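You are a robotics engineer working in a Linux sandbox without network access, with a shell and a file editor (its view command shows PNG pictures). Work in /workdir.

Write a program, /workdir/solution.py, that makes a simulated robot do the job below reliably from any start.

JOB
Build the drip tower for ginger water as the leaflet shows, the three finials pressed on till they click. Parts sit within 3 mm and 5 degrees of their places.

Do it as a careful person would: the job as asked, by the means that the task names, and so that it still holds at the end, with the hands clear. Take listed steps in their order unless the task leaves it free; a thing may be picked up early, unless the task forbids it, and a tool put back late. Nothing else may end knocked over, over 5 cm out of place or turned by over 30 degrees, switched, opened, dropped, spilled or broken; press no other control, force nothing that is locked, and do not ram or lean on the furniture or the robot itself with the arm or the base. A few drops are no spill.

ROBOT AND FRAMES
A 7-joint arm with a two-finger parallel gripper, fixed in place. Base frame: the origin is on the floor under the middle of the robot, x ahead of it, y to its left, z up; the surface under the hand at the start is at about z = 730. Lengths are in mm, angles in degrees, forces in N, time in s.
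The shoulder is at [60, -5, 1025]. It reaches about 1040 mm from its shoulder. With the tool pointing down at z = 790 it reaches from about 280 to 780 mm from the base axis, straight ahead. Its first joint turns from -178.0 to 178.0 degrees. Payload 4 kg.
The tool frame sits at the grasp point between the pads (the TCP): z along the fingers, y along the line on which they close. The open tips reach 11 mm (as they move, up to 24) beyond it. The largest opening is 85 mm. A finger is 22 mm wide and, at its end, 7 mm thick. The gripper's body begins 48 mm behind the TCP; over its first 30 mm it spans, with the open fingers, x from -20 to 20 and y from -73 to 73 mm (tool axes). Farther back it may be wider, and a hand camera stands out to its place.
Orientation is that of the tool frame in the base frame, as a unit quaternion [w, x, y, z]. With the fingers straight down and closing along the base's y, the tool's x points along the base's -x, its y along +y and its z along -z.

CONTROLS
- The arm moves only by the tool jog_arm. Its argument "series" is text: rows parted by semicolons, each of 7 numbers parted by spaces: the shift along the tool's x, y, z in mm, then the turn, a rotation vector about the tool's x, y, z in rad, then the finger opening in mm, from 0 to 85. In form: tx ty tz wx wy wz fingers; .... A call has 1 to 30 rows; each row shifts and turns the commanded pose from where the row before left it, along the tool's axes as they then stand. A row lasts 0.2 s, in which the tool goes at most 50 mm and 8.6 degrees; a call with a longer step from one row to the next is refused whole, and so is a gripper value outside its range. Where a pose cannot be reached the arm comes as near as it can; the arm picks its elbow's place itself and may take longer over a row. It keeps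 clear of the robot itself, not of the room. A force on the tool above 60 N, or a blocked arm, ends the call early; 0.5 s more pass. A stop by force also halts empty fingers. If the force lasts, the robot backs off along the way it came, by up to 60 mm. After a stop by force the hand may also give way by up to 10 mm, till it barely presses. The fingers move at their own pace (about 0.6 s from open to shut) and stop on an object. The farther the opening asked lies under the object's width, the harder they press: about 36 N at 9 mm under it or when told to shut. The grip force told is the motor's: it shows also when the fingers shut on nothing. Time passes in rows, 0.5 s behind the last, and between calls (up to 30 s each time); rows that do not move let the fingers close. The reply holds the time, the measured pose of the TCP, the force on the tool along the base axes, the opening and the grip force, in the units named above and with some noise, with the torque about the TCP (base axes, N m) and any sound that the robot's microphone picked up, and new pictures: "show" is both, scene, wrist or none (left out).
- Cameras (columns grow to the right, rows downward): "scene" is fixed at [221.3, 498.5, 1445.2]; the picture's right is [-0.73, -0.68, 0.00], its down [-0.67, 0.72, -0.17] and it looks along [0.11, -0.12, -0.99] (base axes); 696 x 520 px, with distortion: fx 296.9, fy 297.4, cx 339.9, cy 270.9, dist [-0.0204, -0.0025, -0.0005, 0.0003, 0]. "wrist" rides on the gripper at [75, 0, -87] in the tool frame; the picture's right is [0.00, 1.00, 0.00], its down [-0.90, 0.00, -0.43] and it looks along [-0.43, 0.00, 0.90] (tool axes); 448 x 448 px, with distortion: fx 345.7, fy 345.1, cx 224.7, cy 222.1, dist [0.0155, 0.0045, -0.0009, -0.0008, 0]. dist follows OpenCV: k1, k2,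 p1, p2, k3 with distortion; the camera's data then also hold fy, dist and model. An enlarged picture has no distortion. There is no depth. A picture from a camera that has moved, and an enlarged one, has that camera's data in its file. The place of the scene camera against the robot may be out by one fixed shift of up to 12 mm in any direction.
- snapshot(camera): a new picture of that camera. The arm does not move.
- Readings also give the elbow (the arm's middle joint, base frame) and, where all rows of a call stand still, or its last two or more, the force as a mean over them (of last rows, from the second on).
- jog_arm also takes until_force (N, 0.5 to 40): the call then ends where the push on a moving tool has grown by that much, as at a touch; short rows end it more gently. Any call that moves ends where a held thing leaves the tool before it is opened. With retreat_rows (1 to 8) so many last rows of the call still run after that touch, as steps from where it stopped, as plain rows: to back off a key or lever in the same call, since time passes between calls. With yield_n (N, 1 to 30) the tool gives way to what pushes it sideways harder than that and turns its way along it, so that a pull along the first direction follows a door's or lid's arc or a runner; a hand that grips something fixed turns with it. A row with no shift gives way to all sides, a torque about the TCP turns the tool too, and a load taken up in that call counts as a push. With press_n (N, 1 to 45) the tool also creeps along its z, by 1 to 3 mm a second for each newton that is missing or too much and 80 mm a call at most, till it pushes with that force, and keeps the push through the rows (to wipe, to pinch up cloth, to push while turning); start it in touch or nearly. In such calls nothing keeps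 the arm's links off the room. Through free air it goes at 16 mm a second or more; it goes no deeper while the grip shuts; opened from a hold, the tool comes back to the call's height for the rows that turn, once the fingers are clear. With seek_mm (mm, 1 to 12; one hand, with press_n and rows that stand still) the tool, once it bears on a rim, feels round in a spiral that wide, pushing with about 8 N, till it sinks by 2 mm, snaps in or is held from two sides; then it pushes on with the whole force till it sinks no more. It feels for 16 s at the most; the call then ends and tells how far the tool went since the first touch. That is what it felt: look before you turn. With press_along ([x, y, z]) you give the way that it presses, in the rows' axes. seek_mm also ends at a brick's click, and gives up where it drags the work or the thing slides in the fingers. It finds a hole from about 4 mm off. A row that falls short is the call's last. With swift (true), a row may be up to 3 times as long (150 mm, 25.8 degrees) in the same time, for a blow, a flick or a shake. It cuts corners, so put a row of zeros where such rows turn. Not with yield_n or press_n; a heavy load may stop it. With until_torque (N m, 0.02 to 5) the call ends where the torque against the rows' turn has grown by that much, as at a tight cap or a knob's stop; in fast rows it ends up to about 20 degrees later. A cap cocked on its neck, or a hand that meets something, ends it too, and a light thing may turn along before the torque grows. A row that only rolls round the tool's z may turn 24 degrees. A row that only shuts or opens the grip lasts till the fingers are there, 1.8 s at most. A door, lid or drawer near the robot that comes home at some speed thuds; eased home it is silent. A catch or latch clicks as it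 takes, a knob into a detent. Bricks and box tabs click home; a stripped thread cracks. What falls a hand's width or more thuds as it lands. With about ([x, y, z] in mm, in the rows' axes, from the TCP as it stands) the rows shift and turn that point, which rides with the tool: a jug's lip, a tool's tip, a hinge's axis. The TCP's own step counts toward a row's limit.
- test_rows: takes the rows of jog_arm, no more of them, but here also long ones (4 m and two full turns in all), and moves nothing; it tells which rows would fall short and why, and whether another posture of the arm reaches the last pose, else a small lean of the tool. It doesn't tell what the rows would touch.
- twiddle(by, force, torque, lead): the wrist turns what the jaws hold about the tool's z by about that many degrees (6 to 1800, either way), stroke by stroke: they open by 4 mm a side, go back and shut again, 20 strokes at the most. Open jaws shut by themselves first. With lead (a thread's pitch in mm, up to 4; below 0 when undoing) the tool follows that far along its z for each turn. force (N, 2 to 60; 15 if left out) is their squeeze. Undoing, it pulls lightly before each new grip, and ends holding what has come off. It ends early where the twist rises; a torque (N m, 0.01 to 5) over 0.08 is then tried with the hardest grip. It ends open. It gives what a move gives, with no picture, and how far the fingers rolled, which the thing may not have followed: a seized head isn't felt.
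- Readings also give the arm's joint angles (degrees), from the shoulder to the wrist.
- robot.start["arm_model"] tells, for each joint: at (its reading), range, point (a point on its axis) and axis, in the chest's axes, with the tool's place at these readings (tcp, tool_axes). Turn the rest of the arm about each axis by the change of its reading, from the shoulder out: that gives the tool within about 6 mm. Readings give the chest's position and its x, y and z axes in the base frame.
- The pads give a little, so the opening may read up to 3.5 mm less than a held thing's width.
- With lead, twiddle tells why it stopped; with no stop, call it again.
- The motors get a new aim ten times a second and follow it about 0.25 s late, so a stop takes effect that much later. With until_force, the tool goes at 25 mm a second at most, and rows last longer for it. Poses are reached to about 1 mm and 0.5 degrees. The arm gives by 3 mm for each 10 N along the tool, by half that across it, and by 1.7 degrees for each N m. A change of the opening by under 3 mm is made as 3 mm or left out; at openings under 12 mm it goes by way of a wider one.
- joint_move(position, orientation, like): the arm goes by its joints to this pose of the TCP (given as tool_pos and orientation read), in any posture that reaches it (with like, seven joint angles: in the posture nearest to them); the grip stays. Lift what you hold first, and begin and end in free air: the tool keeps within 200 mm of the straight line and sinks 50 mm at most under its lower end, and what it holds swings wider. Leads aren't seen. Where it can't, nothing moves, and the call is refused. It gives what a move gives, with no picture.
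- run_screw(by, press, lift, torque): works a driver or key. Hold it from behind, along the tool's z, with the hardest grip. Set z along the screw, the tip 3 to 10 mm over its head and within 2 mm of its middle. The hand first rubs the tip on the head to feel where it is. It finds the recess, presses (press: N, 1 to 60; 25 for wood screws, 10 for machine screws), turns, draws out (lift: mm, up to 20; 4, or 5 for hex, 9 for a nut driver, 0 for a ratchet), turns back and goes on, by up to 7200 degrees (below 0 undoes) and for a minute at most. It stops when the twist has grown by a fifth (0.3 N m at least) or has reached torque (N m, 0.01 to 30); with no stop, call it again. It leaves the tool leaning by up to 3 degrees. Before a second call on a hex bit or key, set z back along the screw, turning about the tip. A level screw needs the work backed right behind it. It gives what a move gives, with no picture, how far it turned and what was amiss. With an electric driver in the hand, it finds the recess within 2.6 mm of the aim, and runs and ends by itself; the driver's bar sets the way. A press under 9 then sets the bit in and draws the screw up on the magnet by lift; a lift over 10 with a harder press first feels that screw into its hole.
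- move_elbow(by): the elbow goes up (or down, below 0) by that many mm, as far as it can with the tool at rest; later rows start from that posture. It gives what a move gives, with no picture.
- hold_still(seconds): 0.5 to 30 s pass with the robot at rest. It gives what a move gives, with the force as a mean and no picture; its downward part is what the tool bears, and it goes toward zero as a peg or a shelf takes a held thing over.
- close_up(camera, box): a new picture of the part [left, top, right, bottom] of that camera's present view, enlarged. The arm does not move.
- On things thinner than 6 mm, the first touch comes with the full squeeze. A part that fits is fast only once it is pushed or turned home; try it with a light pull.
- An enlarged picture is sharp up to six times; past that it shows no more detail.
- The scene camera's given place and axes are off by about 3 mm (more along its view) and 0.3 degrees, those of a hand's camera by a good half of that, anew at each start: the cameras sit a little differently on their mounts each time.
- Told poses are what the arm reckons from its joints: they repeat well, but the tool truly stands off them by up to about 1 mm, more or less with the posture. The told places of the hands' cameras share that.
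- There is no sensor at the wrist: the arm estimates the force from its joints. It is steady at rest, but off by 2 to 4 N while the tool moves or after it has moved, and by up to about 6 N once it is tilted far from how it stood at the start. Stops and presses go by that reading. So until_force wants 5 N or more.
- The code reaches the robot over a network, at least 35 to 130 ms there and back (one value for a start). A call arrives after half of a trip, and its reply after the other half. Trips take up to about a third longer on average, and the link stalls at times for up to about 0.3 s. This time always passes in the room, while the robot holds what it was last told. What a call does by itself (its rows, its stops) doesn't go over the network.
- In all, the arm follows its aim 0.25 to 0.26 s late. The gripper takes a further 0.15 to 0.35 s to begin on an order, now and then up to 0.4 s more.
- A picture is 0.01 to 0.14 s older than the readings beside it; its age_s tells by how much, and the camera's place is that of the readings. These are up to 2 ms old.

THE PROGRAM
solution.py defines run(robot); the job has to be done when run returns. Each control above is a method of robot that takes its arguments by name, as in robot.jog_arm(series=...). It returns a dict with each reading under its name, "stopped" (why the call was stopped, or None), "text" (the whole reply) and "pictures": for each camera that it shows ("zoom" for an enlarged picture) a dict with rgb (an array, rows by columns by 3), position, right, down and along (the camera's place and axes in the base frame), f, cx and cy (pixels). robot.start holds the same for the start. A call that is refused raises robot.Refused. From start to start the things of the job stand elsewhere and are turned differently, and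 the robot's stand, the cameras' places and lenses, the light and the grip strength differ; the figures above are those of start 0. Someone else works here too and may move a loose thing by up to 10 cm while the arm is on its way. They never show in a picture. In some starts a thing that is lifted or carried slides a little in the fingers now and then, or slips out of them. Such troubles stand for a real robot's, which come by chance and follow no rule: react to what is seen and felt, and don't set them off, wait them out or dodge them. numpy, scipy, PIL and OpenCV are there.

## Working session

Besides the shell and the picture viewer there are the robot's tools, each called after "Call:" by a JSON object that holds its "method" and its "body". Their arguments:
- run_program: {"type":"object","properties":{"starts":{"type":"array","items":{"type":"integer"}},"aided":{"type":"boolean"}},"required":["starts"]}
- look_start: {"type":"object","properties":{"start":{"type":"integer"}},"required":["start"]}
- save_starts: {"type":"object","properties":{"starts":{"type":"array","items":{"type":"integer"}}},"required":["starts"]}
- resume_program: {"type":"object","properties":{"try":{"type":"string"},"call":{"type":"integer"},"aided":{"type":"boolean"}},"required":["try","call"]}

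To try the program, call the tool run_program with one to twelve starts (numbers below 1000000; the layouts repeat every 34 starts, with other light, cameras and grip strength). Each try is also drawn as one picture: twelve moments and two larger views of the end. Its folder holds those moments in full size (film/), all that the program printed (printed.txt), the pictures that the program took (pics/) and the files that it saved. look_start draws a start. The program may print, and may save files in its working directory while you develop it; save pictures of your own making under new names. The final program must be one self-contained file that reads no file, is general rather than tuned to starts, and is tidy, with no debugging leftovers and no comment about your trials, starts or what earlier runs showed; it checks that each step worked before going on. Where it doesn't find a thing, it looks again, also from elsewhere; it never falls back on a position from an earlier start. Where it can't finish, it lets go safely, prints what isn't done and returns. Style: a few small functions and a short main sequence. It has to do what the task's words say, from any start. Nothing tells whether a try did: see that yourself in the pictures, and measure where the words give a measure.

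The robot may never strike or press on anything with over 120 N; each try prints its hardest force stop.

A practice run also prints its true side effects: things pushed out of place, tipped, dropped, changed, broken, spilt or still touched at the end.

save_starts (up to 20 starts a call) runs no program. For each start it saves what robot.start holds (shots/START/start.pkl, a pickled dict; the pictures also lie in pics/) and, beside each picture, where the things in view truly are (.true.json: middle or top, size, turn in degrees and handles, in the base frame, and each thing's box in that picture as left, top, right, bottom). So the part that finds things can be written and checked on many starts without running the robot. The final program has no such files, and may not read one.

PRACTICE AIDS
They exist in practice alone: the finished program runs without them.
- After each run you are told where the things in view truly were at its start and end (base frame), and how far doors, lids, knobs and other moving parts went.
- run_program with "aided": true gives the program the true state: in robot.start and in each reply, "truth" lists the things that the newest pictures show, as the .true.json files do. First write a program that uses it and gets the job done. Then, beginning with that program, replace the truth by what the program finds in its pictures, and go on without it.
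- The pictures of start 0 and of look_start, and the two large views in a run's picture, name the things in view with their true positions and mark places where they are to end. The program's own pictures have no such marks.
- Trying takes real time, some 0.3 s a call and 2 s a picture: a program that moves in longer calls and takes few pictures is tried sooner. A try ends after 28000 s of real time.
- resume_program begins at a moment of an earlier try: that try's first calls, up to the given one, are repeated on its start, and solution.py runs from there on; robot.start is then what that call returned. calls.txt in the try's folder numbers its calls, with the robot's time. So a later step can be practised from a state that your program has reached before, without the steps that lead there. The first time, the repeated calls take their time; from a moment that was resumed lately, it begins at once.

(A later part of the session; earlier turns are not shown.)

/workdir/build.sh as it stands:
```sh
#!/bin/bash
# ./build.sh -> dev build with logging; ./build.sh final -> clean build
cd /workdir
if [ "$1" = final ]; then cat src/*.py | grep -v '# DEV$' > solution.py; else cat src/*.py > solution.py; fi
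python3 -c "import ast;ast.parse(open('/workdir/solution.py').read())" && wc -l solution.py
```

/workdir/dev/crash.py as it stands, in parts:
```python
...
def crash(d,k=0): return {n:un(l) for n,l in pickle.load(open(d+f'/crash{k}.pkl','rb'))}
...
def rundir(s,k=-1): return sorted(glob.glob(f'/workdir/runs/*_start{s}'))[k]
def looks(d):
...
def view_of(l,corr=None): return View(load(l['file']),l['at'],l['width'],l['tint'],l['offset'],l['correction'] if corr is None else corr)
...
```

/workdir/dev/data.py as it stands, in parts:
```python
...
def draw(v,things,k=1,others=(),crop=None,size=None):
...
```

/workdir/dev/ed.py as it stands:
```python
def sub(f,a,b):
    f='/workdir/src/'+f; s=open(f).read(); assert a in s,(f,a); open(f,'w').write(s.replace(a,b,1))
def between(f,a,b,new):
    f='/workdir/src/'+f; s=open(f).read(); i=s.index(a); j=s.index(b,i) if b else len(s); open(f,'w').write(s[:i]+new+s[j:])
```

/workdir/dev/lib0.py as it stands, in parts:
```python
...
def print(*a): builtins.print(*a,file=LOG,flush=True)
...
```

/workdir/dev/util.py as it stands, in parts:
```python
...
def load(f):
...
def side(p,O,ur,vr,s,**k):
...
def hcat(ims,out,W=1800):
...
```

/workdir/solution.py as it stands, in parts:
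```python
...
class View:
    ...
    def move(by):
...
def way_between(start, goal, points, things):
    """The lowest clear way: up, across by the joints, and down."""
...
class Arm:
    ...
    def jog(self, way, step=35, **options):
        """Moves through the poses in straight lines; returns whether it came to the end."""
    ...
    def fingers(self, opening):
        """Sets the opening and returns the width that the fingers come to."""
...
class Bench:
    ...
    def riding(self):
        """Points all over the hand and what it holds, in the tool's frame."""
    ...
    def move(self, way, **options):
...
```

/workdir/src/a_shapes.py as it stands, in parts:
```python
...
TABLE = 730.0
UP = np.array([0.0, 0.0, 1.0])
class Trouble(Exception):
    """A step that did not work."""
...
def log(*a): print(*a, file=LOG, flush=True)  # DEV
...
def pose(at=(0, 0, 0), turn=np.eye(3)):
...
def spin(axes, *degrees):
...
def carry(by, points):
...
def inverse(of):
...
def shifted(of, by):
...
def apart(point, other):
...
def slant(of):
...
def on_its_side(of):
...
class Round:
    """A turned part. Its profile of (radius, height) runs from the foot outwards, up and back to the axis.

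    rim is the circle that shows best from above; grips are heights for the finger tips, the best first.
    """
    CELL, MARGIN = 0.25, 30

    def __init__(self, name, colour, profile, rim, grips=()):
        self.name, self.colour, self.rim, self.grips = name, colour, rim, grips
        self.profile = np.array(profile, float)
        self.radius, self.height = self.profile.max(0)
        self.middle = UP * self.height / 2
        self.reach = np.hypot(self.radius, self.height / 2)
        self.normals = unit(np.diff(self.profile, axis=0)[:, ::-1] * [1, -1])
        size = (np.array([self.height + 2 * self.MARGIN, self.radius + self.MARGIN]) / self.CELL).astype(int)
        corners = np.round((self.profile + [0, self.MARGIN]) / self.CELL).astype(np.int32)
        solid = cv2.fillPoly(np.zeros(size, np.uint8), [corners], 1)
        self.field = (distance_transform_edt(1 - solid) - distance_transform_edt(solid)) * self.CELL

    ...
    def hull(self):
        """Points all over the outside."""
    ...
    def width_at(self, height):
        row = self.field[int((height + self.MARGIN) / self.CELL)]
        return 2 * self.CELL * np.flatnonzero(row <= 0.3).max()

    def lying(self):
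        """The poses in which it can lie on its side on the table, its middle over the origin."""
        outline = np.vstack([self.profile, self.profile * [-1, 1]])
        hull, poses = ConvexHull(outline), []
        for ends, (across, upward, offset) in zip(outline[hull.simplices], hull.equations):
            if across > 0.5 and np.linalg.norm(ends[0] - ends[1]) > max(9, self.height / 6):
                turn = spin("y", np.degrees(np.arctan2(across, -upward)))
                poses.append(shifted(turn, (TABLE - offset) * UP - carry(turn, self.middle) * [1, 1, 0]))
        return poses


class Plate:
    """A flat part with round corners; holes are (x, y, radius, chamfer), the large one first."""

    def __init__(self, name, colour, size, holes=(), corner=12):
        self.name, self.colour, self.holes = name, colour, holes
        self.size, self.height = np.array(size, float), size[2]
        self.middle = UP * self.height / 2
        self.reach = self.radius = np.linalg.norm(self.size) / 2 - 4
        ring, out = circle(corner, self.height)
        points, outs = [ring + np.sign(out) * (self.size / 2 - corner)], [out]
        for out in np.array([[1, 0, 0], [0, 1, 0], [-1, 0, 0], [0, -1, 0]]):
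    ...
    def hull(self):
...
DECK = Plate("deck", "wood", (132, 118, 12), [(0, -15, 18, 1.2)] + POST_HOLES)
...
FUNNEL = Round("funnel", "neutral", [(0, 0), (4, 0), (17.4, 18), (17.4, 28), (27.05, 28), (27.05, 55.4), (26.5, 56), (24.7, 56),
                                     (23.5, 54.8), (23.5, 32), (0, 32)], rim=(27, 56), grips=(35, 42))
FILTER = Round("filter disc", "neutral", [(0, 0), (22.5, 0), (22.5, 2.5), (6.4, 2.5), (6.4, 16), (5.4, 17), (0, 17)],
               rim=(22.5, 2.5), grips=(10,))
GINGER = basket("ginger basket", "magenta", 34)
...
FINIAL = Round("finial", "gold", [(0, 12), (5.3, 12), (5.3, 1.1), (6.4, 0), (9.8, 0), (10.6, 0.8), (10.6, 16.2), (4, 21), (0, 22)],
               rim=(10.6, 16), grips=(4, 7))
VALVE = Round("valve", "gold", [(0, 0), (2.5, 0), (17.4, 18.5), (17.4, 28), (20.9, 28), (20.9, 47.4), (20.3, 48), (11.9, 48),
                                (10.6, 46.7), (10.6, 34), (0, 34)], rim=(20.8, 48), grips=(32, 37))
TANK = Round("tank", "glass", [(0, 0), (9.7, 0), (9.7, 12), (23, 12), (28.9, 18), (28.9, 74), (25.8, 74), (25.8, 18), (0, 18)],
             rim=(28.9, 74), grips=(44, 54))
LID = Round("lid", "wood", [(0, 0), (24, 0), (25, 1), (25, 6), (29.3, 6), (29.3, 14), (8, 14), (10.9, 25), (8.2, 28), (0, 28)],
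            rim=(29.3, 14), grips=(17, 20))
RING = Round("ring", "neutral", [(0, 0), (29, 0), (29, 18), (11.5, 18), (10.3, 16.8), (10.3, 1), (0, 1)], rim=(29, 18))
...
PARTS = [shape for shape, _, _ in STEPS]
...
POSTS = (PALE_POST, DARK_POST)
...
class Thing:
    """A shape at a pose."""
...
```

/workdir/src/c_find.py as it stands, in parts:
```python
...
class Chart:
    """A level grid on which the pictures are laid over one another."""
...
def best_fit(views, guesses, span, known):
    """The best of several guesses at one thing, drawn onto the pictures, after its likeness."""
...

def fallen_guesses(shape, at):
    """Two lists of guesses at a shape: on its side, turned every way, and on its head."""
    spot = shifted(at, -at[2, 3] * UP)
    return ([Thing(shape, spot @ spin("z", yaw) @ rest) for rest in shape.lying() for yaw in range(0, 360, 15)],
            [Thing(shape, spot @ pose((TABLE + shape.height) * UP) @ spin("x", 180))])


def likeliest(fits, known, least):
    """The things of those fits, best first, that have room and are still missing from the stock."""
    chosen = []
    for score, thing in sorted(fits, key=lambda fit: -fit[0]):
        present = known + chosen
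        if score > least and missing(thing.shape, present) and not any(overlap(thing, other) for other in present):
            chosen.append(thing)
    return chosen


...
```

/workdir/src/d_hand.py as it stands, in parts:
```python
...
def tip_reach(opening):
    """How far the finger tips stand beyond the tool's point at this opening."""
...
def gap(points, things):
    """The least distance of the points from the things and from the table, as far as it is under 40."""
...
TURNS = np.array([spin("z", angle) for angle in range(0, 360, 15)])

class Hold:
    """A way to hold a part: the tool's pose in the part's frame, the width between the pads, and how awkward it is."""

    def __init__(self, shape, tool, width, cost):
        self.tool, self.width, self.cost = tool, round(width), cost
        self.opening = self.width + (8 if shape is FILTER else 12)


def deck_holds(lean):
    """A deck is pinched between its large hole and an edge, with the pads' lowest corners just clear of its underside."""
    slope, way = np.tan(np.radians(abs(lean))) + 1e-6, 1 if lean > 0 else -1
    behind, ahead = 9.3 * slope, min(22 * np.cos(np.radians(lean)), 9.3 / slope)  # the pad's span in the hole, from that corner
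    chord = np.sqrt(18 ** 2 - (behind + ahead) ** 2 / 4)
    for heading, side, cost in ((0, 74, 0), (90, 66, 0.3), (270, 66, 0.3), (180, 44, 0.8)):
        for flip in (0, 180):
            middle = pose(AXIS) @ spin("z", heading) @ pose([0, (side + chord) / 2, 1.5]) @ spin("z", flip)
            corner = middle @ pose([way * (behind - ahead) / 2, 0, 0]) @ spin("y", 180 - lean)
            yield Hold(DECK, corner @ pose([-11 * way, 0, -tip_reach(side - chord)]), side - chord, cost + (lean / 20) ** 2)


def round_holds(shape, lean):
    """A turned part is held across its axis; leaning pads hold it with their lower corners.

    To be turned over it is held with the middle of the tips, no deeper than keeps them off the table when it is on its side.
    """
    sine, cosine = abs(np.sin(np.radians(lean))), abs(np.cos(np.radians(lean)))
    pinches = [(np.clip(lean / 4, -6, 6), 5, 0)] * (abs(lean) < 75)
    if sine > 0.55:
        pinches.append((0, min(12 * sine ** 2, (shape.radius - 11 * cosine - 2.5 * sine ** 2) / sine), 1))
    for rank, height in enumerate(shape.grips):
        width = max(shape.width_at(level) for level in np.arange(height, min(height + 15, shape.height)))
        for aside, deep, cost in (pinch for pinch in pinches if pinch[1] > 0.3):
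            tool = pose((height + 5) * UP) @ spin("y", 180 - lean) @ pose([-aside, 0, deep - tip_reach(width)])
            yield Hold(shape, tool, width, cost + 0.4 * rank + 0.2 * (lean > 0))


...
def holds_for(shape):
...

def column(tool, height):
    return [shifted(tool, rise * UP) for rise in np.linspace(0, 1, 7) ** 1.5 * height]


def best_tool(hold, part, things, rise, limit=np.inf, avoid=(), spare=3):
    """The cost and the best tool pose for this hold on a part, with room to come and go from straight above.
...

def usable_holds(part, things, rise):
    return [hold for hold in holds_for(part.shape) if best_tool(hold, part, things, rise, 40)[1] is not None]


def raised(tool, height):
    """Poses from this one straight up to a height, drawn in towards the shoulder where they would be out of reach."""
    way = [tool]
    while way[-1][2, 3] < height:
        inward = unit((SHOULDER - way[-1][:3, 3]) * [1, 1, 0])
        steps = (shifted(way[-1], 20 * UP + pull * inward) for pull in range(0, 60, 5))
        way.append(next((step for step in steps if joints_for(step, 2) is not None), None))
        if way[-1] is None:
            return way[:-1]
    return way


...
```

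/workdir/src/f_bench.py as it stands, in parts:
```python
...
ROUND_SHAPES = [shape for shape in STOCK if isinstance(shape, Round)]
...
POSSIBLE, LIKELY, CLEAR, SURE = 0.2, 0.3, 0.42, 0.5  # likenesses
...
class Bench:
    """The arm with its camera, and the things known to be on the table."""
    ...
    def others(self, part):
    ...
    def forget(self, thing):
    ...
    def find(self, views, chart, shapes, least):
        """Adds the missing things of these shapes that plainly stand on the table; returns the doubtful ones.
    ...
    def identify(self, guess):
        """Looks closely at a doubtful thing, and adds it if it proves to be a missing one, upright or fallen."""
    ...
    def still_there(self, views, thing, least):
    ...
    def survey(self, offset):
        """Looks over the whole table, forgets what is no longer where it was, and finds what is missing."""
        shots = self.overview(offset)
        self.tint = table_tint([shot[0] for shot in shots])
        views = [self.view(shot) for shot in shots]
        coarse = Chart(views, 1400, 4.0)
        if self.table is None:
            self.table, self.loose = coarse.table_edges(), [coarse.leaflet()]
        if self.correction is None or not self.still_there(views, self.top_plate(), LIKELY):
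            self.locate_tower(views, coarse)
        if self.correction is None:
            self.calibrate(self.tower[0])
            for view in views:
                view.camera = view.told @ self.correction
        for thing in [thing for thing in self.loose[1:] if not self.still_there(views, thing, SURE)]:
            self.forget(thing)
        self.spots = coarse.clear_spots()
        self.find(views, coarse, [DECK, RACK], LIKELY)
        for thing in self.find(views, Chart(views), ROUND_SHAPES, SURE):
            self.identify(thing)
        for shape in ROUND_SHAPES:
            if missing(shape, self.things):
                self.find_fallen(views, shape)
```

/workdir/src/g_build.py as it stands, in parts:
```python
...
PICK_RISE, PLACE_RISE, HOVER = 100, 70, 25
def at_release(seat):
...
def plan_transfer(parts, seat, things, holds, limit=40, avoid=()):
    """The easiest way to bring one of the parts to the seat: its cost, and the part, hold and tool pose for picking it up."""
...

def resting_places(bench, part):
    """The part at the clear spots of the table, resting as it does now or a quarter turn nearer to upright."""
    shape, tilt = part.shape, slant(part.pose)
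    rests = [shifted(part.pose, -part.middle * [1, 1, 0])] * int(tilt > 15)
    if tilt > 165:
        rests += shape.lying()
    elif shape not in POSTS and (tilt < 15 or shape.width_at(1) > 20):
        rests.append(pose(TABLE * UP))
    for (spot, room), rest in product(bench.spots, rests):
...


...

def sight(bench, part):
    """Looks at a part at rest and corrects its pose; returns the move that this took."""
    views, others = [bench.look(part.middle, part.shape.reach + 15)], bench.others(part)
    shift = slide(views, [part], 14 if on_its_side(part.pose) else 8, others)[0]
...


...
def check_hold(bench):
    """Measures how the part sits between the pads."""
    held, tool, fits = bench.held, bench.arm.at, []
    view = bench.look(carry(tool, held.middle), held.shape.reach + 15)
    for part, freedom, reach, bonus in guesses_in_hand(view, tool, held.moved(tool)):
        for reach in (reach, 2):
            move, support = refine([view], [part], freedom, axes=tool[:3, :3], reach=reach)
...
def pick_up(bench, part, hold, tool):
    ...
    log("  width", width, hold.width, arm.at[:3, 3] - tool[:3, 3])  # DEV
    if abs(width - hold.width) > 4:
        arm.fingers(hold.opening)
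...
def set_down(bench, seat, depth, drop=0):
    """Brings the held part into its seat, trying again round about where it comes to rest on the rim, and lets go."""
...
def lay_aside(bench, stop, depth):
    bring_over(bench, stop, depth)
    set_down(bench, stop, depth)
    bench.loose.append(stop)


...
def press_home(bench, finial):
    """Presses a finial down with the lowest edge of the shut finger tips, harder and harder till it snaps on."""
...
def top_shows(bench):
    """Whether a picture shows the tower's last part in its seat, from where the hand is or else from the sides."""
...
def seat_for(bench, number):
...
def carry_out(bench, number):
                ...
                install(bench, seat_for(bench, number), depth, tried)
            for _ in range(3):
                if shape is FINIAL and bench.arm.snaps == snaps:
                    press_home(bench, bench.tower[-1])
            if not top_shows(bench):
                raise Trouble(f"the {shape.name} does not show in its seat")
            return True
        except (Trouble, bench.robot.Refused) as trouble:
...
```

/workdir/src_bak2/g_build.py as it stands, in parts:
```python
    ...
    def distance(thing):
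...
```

View /workdir/v/a.png

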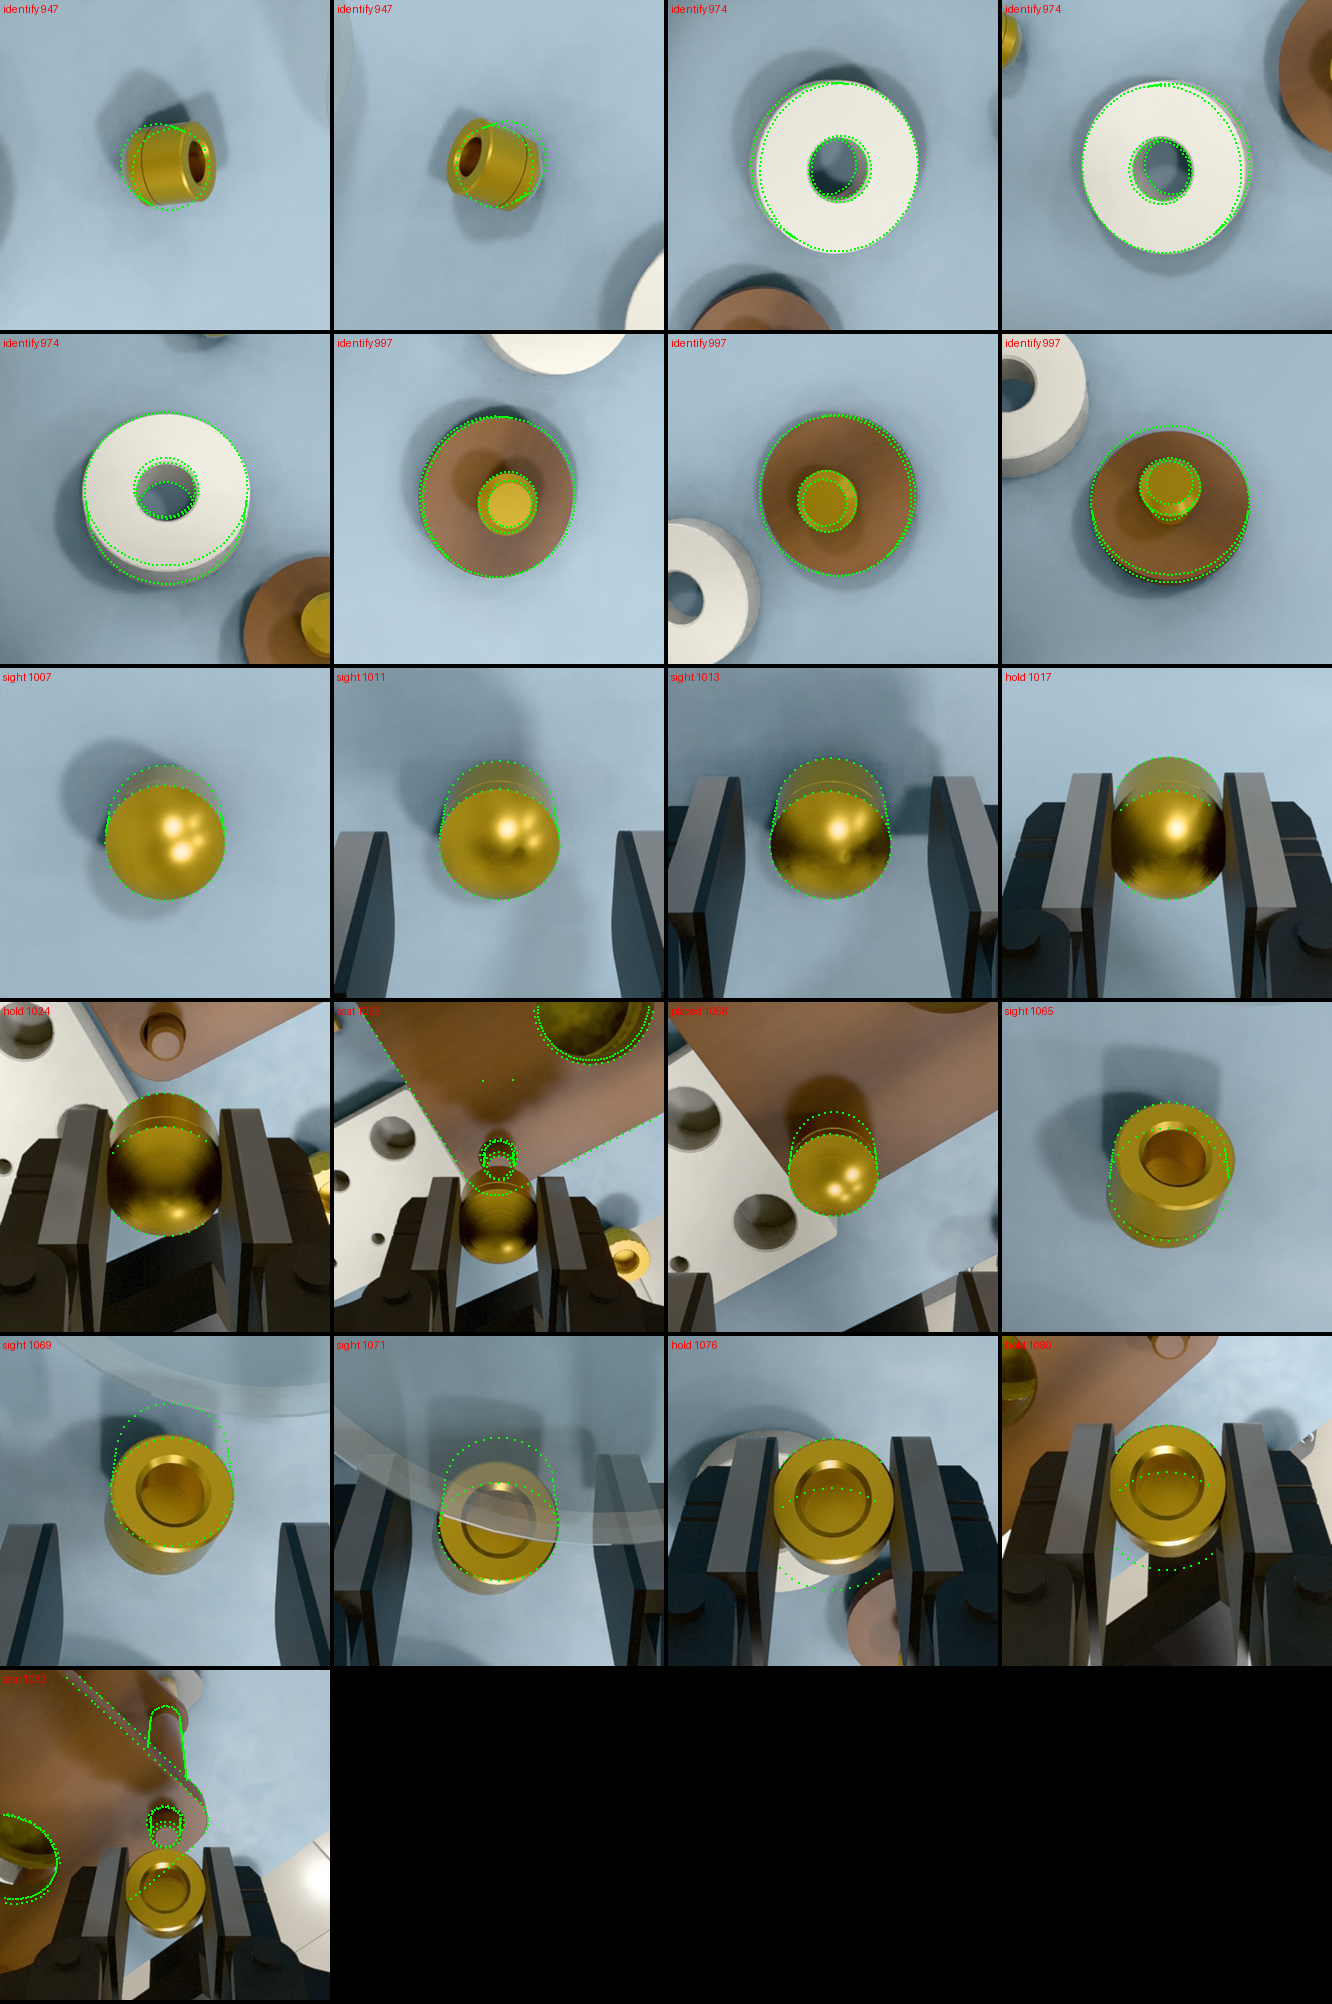

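```bash
cd /workdir/runs && python3 - <<'E'
import re,glob
for d in sorted(glob.glob('0*_start*')):
    try: t=open(d+'/log.txt').read()
    except: continue
    L=t.split('\n')
    for i,l in enumerate(L):
        if 'slipped out' in l:
            pk=[x for x in L[:i] if x.startswith('pick')][-1]
            nm=re.search('the (.*) slipped',l).group(1)
            nxt=[x for x in L[i:] if x.startswith('pick '+nm)][:1]
            print(d,re.sub(' +',' ',l[12:]),'| from',re.sub(' +',' ',pk[5+len(nm):])[:28],'| next',re.sub(' +',' ',nxt[0][5+len(nm):])[:42] if nxt else None)
E
ls ../dev; cat ../dev/data.py; cat ../dev/t30.py
```

```text
col.py
corr0.pkl
corr1.pkl
corr16.pkl
corr19.pkl
corr26.pkl
corr28.pkl
crash.py
data.py
e1.py
e2.py
e3.py
e4.py
e5.py
e6.py
ed.py
lg.sh
lib0.py
log.txt
mkres.py
mont.py
st.sh
t1.py
t10.py
t11.py
t12.py
t13.py
t14.py
t15.py
t16.py
t17.py
t18.py
t19.py
t2.py
t20.py
t21.py
t22.py
t23.py
t24.py
t25.py
t26.py
t27.py
t28.py
t29.py
t3.py
t30.py
t31.py
t32.py
t4.py
t5.py
t6.py
t7.py
t8.py
t9.py
util.py
import sys,pickle,glob,time
sys.path.insert(0,'/workdir/dev')
for f in sorted(glob.glob('/workdir/src/*.py')): exec(compile(open(f).read(),f,'exec'))
from PIL import Image
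from util import hcat
def toolpose(t,q): return pose(t,Rotation.from_quat([*q[1:],q[0]]).as_matrix())
def dataset(s,corr=np.eye(4),run='011'):
    I=pickle.load(open(f'/workdir/runs/{run}_start{s}/idx.pkl','rb'));T=pickle.load(open(f'/workdir/runs/{run}_start{s}/truth.pkl','rb'))
    tint=table_tint([i[1] for i in I if i[0]=='survey'])
    V=[]; off=np.median([p["position"]-carry(toolpose(t,q),CAMERA) for _,p,t,q,w in I],0)
    for tag,p,t,q,w in I:
        v=View(p,toolpose(t,q),w,tint,off,corr); v.tag=tag; v.tool=toolpose(t,q); V.append(v)
    return V,T
def draw(v,things,k=1,others=(),crop=None,size=None):
    im=cv2.resize((v.rgb*(0.5+0.5*v.free[...,None])).clip(0,255).astype('u1'),None,fx=k,fy=k,interpolation=cv2.INTER_CUBIC)
    for t in things:
        P,_=outline(v,[t],others)
        for x,y in (v.project(P)+.5)*k-.5: 
            if 0<=x<im.shape[1]-1 and 0<=y<im.shape[0]-1: im[int(y+.5),int(x+.5)]=(255,0,0) if t.shape.colour not in('magenta','wood') else (0,255,0)
    im=Image.fromarray(im)
    if crop:
        c=v.project(things[0].middle)*k; h=crop/v.pixel_size(things[0].middle)*k; im=im.crop([int(a) for a in (c[0]-h,c[1]-h,c[0]+h,c[1]+h)])
    if size: im=im.resize((size,size),Image.LANCZOS)
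    return im
from crash import *
for d in sys.argv[1:]:
    L=[l for l in looks('/workdir/runs/'+d) if l['tag']=='identify' and l['extra'].shape is FINIAL]
    done=[]
    for t in sorted({l['time'] for l in L}):
        G=[l for l in L if l['time']==t]; g=G[0]['extra']
        if any(np.linalg.norm(g.middle-x)<3 for x in done): continue
        done.append(g.middle); V=[view_of(l) for l in G]; known=G[0]['tower']+G[0]['loose']
        at = pose(g.middle) @ spin("z", bearing(g.pose[:, 2]))
        F=[best_fit(V,[standing_at(FINIAL,g.middle,known)],15,known)]+[best_fit(V,x,20,known) for x in fallen_guesses(FINIAL,at)]
        if max(f[0] for f in F)>0.15: print(d,'%.0f'%t,len(V),g.middle[:2],*('%.2f %s t%.0f|'%(s,x.middle[:2].round(),slant(x.pose)) for s,x in F),flush=True)Traceback (most recent call last):
  File "<stdin>", line 8, in <module>
IndexError: list index out of range
```

```bash
cd /workdir/runs && python3 - <<'E'
import re,glob
for d in sorted(glob.glob('0*_start*')):
    try: t=open(d+'/log.txt').read()
    except: continue
    L=t.split('\n')
    for i,l in enumerate(L):
        if 'slipped out' in l:
            nm=re.search('the (.*) slipped',l).group(1)
            pk=([x for x in L[:i] if x.startswith('pick')] or [''])[-1]
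            nxt=[x for x in L[i:] if x.startswith('pick '+nm)][:1]
            print(d,re.sub(' +',' ',l[12:]).replace('slipped out of the fingers',''),'| from',re.sub(' +',' ',pk[5+len(nm):])[:24],'| next',re.sub(' +',' ',nxt[0][5+len(nm):])[:42] if nxt else None)
E
cd ../dev; python3 - <<'E'
from crash import *
L=[l for l in looks(rundir(27)) if l['tag']=='identify' and l['extra'].shape is FINIAL and l['time']<1000]
V=[view_of(l) for l in L]; g=L[0]['extra']
for tilt in (125,135,140,145,150,155):
    turn=spin('y',tilt); pts=carry(turn,FINIAL.hull()); rest=shifted(turn,(TABLE-pts[:,2].min())*UP-carry(turn,FINIAL.middle)*[1,1,0])
    s,t=best_fit(V,[Thing(FINIAL,pose(g.middle*[1,1,0])@spin('z',y)@rest) for y in range(0,360,15)],20,[])
    print(tilt,'%.2f'%s,t.middle,'%.1f'%slant(t.pose))
for s in ROUND_SHAPES: print(s.name,[round(slant(p)) for p in s.lying()])
E
```

```text
023_start0 valve  1481.5 [121.6 630.4 808.1] | from  | next None
023_start0 valve  1565.6 [119.8 630.5 888.7] | from  | next None
023_start0 valve  1912.4 [ 72.6 644. 855.2] | from  | next None
023_start0 lid  2122.8 [723.8 231.6 977.8] | from  | next None
025_start8 pale post  197.6 [ 394.8 435.4 1043. ] | from  | next None
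027_start4 ginger basket  500.1 [536.9 -28.9 930.4] | from  [540.7 -32.2 747. ] til | next  [597.4 30. 747. ] tilt 0 lean 0 [-0. 0. 3
027_start8 finial  815.0 [745.6 344.2 936.2] | from  [759.9 348. 741. ] tilt | next  [775.7 296.1 741. ] tilt 16 lean 16 [ 1.3
028_start4 finial  742.0 [704.3 -54.2 838. ] | from  [706.1 -53.1 741. ] til | next  [ 721.7 -106.8 741. ] tilt 0 lean 0 [-0. 
028_start7 finial  817.4 [694.6 -3.7 861.7] | from  [698.2 -3.7 741. ] tilt | next  [688.2 -32.3 741. ] tilt 0 lean 0 [-0. 0.
028_start7 finial  2384.3 [750.6 80.3 793.4] | from  [759. 84.3 741. ] tilt  | next None
031_start4 tank  1121.4 [750.1 -7.7 798.5] | from  [733. 13.7 759.3] tilt  | next None
033_start21 valve  894.2 [411.6 69.6 974.3] | from  [413.2 69.2 754. ] tilt | next  [416.8 45.3 749.6] tilt 39 lean 32 [ 4. 0
034_start24 valve  960.5 [ 357.9 -159.8 888.1] | from  [ 358.9 -160.1 754. ] t | next  [ 359.4 -160.3 754. ] tilt 0 lean 0 [-0. 
034_start24 lid  1138.9 [ 483.6 -435.2 963.2] | from  [ 484.1 -435. 744. ] ti | next  [ 468.9 -439.5 744. ] tilt 0 lean 0 [-0. 
034_start27 finial  842.7 [ 574.8 -432.8 937.4] | from  [ 575.1 -432.3 741. ] t | next  [ 432.8 -628.2 741. ] tilt 8 lean 8 [ 0.6
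034_start29 ginger basket  483.7 [713.2 19.4 965.2] | from  [ 783.5 -198.6 747. ] t | next None
125 0.30 [ 437.9 -631.8  740.8] 126.4
135 0.34 [ 436.5 -632.5  740.1] 136.9
140 0.36 [ 436.5 -631.9  739.5] 142.2
145 0.36 [ 436.1 -631.8  739.7] 145.1
150 0.37 [ 436.2 -630.9  739.2] 150.0
155 0.36 [ 435.1 -631.4  738.4] 153.2
ring [90]
carafe [90, 97]
pale post [90, 100]
funnel [51, 90]
filter disc [140]
ginger basket [90]
cumin basket [90]
lemon peel basket [90]
dark post [90]
finial [90]
valve [70, 90, 51]
tank [90, 42]
lid [146]
```

```bash
cd /workdir/dev; python3 - <<'E'
from crash import *
L=[l for l in looks(rundir(27)) if l['tag']=='identify' and l['extra'].shape is FINIAL and 900<l['time']<1000]
V=[view_of(l) for l in L]; g=L[0]['extra']; ims=[]
for tilt in (115,125,135,140,145,150,155):
    turn=spin('y',tilt); pts=carry(turn,FINIAL.hull()); rest=shifted(turn,(TABLE-pts[:,2].min())*UP-carry(turn,FINIAL.middle)*[1,1,0])
    s,t=best_fit(V,[Thing(FINIAL,pose(g.middle*[1,1,0])@spin('z',y)@rest) for y in range(0,360,15)],20,[])
    print(tilt,'%.2f'%s,t.middle,'%.1f'%slant(t.pose))
    if tilt in(125,145): ims+=[draw(v,[t],2,crop=22,size=400) for v in V]
hcat(ims,'../v/a.png',1640)
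E
```

```text
115 0.41 [ 530.4 -514.   741.7] 119.6
125 0.78 [ 530.8 -515.   741. ] 130.6
135 0.79 [ 530.9 -515.1  740.8] 131.5
140 0.79 [ 530.9 -515.2  740.6] 131.9
145 0.50 [ 531.1 -515.6  740.1] 139.9
150 0.44 [ 531.2 -515.9  739.9] 146.0
155 0.33 [ 533.1 -518.6  741.2] 152.3
```

View /workdir/v/a.png

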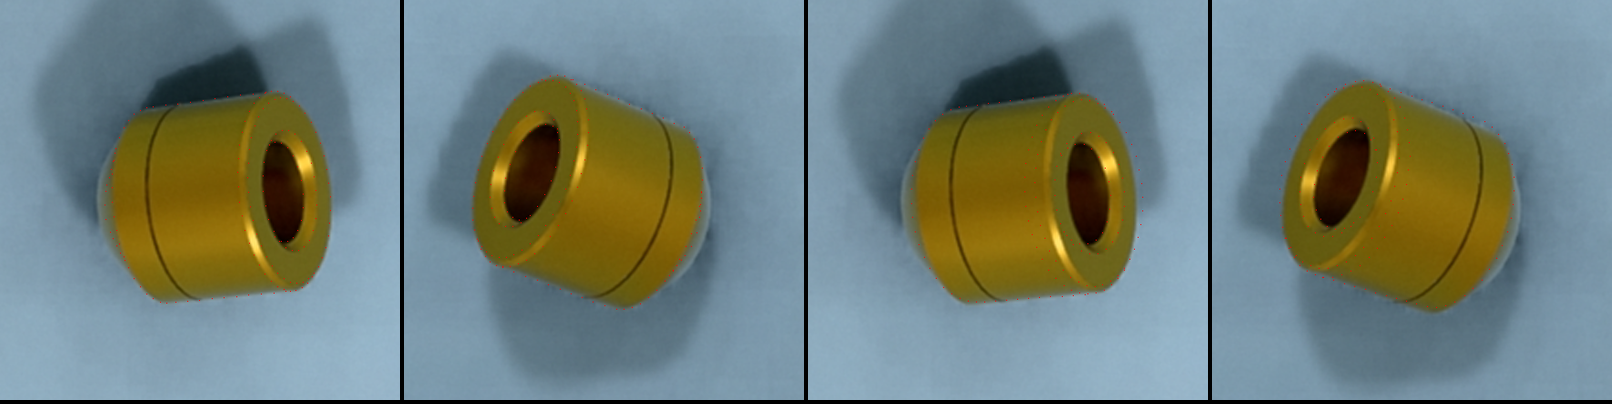

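```bash
cd /workdir/dev && python3 - <<'E'
from ed import *
# ---- shapes
sub('a_shapes.py','''    rim is the circle that shows best from above; grips are heights for the finger tips, the best first.
    """''','''    rim is the circle that shows best from above; grips are heights for the finger tips, the best first;
    lies are the slants of its axis at which it rests on its side.
    """''')
sub('a_shapes.py','''    def __init__(self, name, colour, profile, rim, grips=()):
        self.name, self.colour, self.rim, self.grips = name, colour, rim, grips''','''    def __init__(self, name, colour, profile, rim, grips=(), lies=(90,)):
        self.name, self.colour, self.rim, self.grips, self.lies = name, colour, rim, grips, lies''')
between('a_shapes.py','    def lying(self):','\n\nclass Plate','''    def resting(self, angle):
        """The pose in which it touches the table with its axis at this slant and its middle over the origin."""
        turn = spin("y", angle)
        lowest = (self.profile @ [-abs(turn[2, 0]), turn[2, 2]]).min()
        return shifted(turn, (TABLE - lowest) * UP - carry(turn, self.middle) * [1, 1, 0])
''')
sub('a_shapes.py','rim=(27, 56), grips=(35, 42))','rim=(27, 56), grips=(35, 42), lies=(51, 90))')
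sub('a_shapes.py','rim=(22.5, 2.5), grips=(10,))','rim=(22.5, 2.5), grips=(10, -3), lies=(140,))')
sub('a_shapes.py','rim=(10.6, 16), grips=(4, 7))','rim=(10.6, 16), grips=(4, 7), lies=(90, 131))')
sub('a_shapes.py','rim=(20.8, 48), grips=(32, 37))','rim=(20.8, 48), grips=(32, 37), lies=(51, 70, 90))')
sub('a_shapes.py','rim=(28.9, 74), grips=(44, 54))','rim=(28.9, 74), grips=(44, 54), lies=(42, 90))')
sub('a_shapes.py','rim=(29.3, 14), grips=(17, 20))','rim=(29.3, 14), grips=(17, 20, 7.5), lies=(90, 146))')
sub('a_shapes.py','''        row = self.field[int((height + self.MARGIN) / self.CELL)]''','''        row = self.field[int((max(height, 0) + self.MARGIN) / self.CELL)]''')
# ---- find
between('c_find.py','def fallen_guesses','\n\ndef likeliest','''def fallen_guesses(shape, at):
    """Lists of guesses at a shape: for each way of lying on its side, turned every way; and on its head."""
    spot = shifted(at, -at[2, 3] * UP)
    sides = [[Thing(shape, spot @ turn @ shape.resting(angle)) for turn in TURNS] for angle in shape.lies]
    return sides + [[Thing(shape, spot @ shape.resting(180))]]
''')
# ---- holds
between('d_hand.py','class Hold:','\n\ndef deck_holds','''class Hold:
    """A way to hold a part: the tool's pose in the part's frame, the width between the pads, and how awkward it is.

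    In a rough hold the part may turn as the pads close, so that it only serves to move the part out of a tight place.
    """

    def __init__(self, shape, tool, width, cost, rough=False):
        self.tool, self.width, self.cost, self.rough = tool, round(width), cost, rough
        self.opening = self.width + (8 if shape is FILTER else 12)
''')
sub('d_hand.py','''def column(tool, height):''','''def rough_holds(part):
    """Holds across the middle of a part that lies on its side, from any direction."""
    hull = carry(part.pose, part.shape.hull()) - part.middle
    for turn, lean, aside in product(TURNS, range(-48, 49, 12), (-3, 3)):
        across, sine, cosine = hull @ turn[:3, 1], np.sin(np.radians(lean)), np.cos(np.radians(lean))
        width, deep = np.ptp(across), min(10, (part.middle[2] - TABLE - 11 * abs(sine) - aside * sine - 1) / cosine)
        if width < 72 and deep > 2:
            middle = pose(part.middle + turn[:3, 1] * (across.max() - width / 2)) @ turn @ spin("y", 180 - lean)
            tool = middle @ pose([-aside, 0, deep - tip_reach(width)])
            oblique = abs(np.sin(2 * np.arccos(np.clip(turn[:3, 1] @ part.pose[:3, 2], -1, 1))))
            yield Hold(part.shape, inverse(part.pose) @ tool, width, 4 + 6 * oblique + 10 / deep, rough=True)


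def column(tool, height):''')
between('d_hand.py','def usable_holds','\n\ndef raised','''def usable_holds(part, holds, things, rise):
    return [hold for hold in holds if best_tool(hold, part, things, rise, 40)[1] is not None]
''')
E
grep -n "lying()" ../src/*.py
```

```text
../src/g_build.py:30:        rests += shape.lying()
```

```bash
cd /workdir/dev && python3 - <<'E'
from ed import *
sub('d_hand.py','11 * abs(sine) - aside * sine - 1)','11 * abs(sine) + aside * sine - 1)')
sub('d_hand.py','''    if sine > 0.55:
        pinches.append((0, min(12 * sine ** 2, (shape.radius - 11 * cosine - 2.5 * sine ** 2) / sine), 1))
''','''    if sine > 0.55:
        deepest = min(12 * sine ** 2, (shape.radius - 11 * cosine - 2.5 * sine ** 2) / sine)
        pinches += [(0, deepest, 1 + 4 / max(deepest, 0.3))] + [(0, deepest / 2, 3)] * int(deepest > 8)
''')
between('g_build.py','def resting_places','\n\ndef sight','''def stopovers(shape, at):
    """The poses in which to let go of a part that rests like this, each with the pose that it then comes to.

    It is left as it is or turned a good way towards upright; a flat part is let go on its edge and falls onto its foot.
    """
    tilt, same = slant(at), shifted(at, -carry(at, shape.middle) * [1, 1, 0])
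    upright = [(pose(TABLE * UP),) * 2] * int(shape not in POSTS and (tilt < 15 or shape.width_at(1) > 20))
    if tilt < 15:
        return upright
    if shape in (LID, FILTER):
        return [(same, same), (shape.resting(45), pose(TABLE * UP))]
    return [(same, same)] + upright + [(shape.resting(90),) * 2] * int(tilt > 110)


def resting_places(bench, part):
    """The stopovers for a part at the clear spots of the table."""
    shape = part.shape
    for (spot, room), rests in product(bench.spots, stopovers(shape, part.pose)):
        for turn in TURNS[::3] if on_its_side(rests[0]) or shape is DECK else TURNS[:1]:
            stop, after = (Thing(shape, pose(spot) @ turn @ rest) for rest in rests)
            if room > shape.reach + 5 and gap(carry(stop.pose, shape.hull()) + 10 * UP, bench.others(part)) > 11:
                yield stop, after


def hems_in(bench, other, parts, seat, holds):
    """Whether another part touches one of the parts, or keeps the hand from bringing it to the seat."""
    if other.shape not in PARTS or min(apart(other.middle, part.middle) for part in parts) > 200:
        return False
    touches = any(other.distance(carry(part.pose, part.shape.hull())).min() < 12 for part in parts)
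    return touches or bool(plan_transfer(parts, seat, bench.others(other), holds)[1])


def plan_detour(bench, parts, seat):
    """The easiest way to lay aside a part that cannot reach the seat in one go, or one that hems it in: the stop and the grip."""
    best, onward = (80, None), usable_holds(at_release(seat), holds_for(seat.shape), bench.tower, PLACE_RISE)
    for part in bench.loose:
        if part in parts or hems_in(bench, part, parts, seat, onward):
            around = bench.others(part)
            rough = list(rough_holds(part)) if on_its_side(part.pose) and part.shape not in POSTS else []
            first = sorted(usable_holds(part, holds_for(part.shape) + rough, around, PICK_RISE), key=lambda hold: hold.cost)
            for stop, after in resting_places(bench, part) if first else ():
                later = plan_transfer([after] if part in parts else parts, seat, around + [after], onward)[0]
                later += slant(after.pose) / 10 if part in parts else 5
                cost, grip = plan_transfer([part], stop, bench.things, first, best[0] - later)
                best = (later + cost, (stop, grip)) if grip else best
    log("detour cost %.1f" % best[0], best[1] and (best[1][0].shape.name, best[1][0].middle, slant(best[1][0].pose), best[1][1][1].rough))  # DEV
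    return best[1]
''')
sub('g_build.py','''    held, tool, fits = bench.held, bench.arm.at, []
''','''    held, tool, fits = bench.held, bench.arm.at, []
    if held.hold.rough:
        return
''')
sub('g_build.py','''    if abs(width - hold.width) > 4:''','''    if not (0.45 * hold.width if hold.rough else hold.width - 4) < width < hold.width + 4:''')
sub('g_build.py','''    set_down(bench, stop, depth)
    bench.loose.append(stop)
''','''    set_down(bench, stop, depth)
    bench.identify(stop) if on_its_side(stop.pose) else bench.loose.append(stop)
''')
sub('g_build.py','''            for _ in range(3):
                if shape is FINIAL and bench.arm.snaps == snaps:
                    press_home(bench, bench.tower[-1])
            if not top_shows(bench):
                raise Trouble(f"the {shape.name} does not show in its seat")
            return True''','''            for presses_left in (3, 2, 1, 0):
                if not top_shows(bench):
                    raise Trouble(f"the {shape.name} does not show in its seat")
                if shape is not FINIAL or bench.arm.snaps > snaps or not presses_left:
                    return True
                press_home(bench, bench.tower[-1])''')
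sub('f_bench.py','''        for thing in [thing for thing in self.loose[1:] if not self.still_there(views, thing, SURE)]:
            self.forget(thing)''','''        doubted = [thing for thing in self.loose[1:] if not self.still_there(views, thing, SURE)]
        for thing in doubted:
            self.forget(thing)''')
sub('f_bench.py','''        for thing in self.find(views, Chart(views), ROUND_SHAPES, SURE):
            self.identify(thing)''','''        for thing in self.find(views, Chart(views), ROUND_SHAPES, SURE) + doubted:
            self.identify(thing) if thing.shape in ROUND_SHAPES else None''')
E
cd .. && ./build.sh && cat > dev/t33.py <<'E'
from crash import *
import types
# offline detour plans from crash dumps: START K
for a in sys.argv[1:]:
    s,k=a.split(':'); C=crash(rundir(s),int(k)); B=C['carry_out']['bench']; n=C['carry_out']['number']
    b=Bench.__new__(Bench); b.tower,b.loose,b.spots=B['tower'],B['loose'],B['spots']
    seat=seat_for(b,n)
    for rnd in range(4):
        parts=[t for t in b.loose if t.shape is seat.shape]; t0=time.time()
        c,g=plan_transfer(parts,seat,b.things,holds_for(seat.shape),(14,25,40,40)[rnd])
        if g: print(a,'direct %.1f'%c,'tilt %.0f lean %.0f'%(180-slant(g[2]),180-slant(g[1].tool))); break
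        d=plan_detour(b,parts,seat)
        if not d: print(a,'none',[(p.middle,slant(p.pose)) for p in parts],time.time()-t0); continue
        stop,(part,hold,tool)=d
        print(a,part.shape.name,part.middle,'t%.0f'%slant(part.pose),'->',stop.middle,'t%.0f'%slant(stop.pose),'rough',hold.rough,'w',hold.width,'cost %.1f'%hold.cost,'tilt %.0f'%(180-slant(tool)),'%.0fs'%(time.time()-t0),flush=True)
        b.loose.remove(part); b.loose.append(stop)
E
cd dev && (python3 t33.py 29:1 & python3 t33.py 27:2; wait)
```

```text
1581 solution.py
29:1 ginger basket [887.9 133.4 756.9] t90 -> [358.  414.  756.9] t90 rough True w 48 cost 8.7 tilt 36 26s
29:1 direct 9.4 tilt 50 lean 40
27:2 finial [ 401.5 -345.   740.4] t89 -> [734.   66.  740.4] t89 rough True w 24 cost 8.6 tilt 24 59s
27:2 direct 14.3 tilt 17 lean 72
```

```bash
cd /workdir && cat > dev/inject.py <<'E'
import os, random
SETS = [(0, 5, 10, 14, 19), (1, 6, 9, 15, 17), (4, 7, 11, 16, 18), (2, 8, 13, 14, 19)]
travel0, STATE = Bench.travel, {}
def travel1(self, goal):
    if "todo" not in STATE:
        seed = int(abs(self.robot.start["pictures"]["wrist"]["rgb"].astype(int).sum()))
        STATE["rng"] = random.Random(seed)
        STATE["todo"] = set(PLAN[tuple(np.round(self.robot.start["tool_pos"][:2]).astype(int))] if tuple(np.round(self.robot.start["tool_pos"][:2]).astype(int)) in PLAN else SETS[seed % 4])
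        log("INJECT", STATE["todo"], os.getcwd())
    number = len(self.tower) - 1
    if self.held is not None and number in STATE["todo"]:
        STATE["todo"].remove(number)
        up, across, down = way_between(self.arm.aim, goal, self.riding(), self.things)
        way = up[1:] + across[1:]
        way = way[:1 + int(len(way) * STATE["rng"].uniform(0.1, 0.65))]
        while len(way) > 1 and apart(way[-1][:3, 3], self.tower[0].middle) < 150: way.pop()
        self.arm.jog(way[:-2]) if len(way) > 2 else 0
        self.arm.opening = self.held.hold.opening
        self.arm.jog(way[-2:]); self.arm.fingers(self.held.hold.opening); self.arm.fingers(0)
        log("DROPPED", self.held.shape.name, self.arm.at[:3, 3])
        self.move([self.arm.aim])
    travel0(self, goal)
Bench.travel = travel1
ATTEMPTS = 4
E
python3 - <<'E' > dev/plan.txt
import pickle
SETS = [(0, 5, 10, 14, 19), (1, 6, 9, 15, 17), (4, 7, 11, 16, 18), (2, 8, 13, 14, 19)]
P={}
for s,k in ((31,0),(32,1),(1,2),(5,3),(9,1),(18,0)):
    st=pickle.load(open(f'/workdir/shots/{s}/start.pkl','rb')); P[tuple(int(round(x)) for x in st['tool_pos'][:2])]=SETS[k]
print('PLAN =',P)
E
cat dev/plan.txt; ./build.sh && cat dev/plan.txt dev/inject.py >> solution.py
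```

```text
PLAN = {(336, 296): (0, 5, 10, 14, 19), (425, 120): (1, 6, 9, 15, 17), (498, -218): (4, 7, 11, 16, 18), (538, 75): (2, 8, 13, 14, 19), (350, 298): (1, 6, 9, 15, 17), (472, -216): (0, 5, 10, 14, 19)}
1581 solution.py
```

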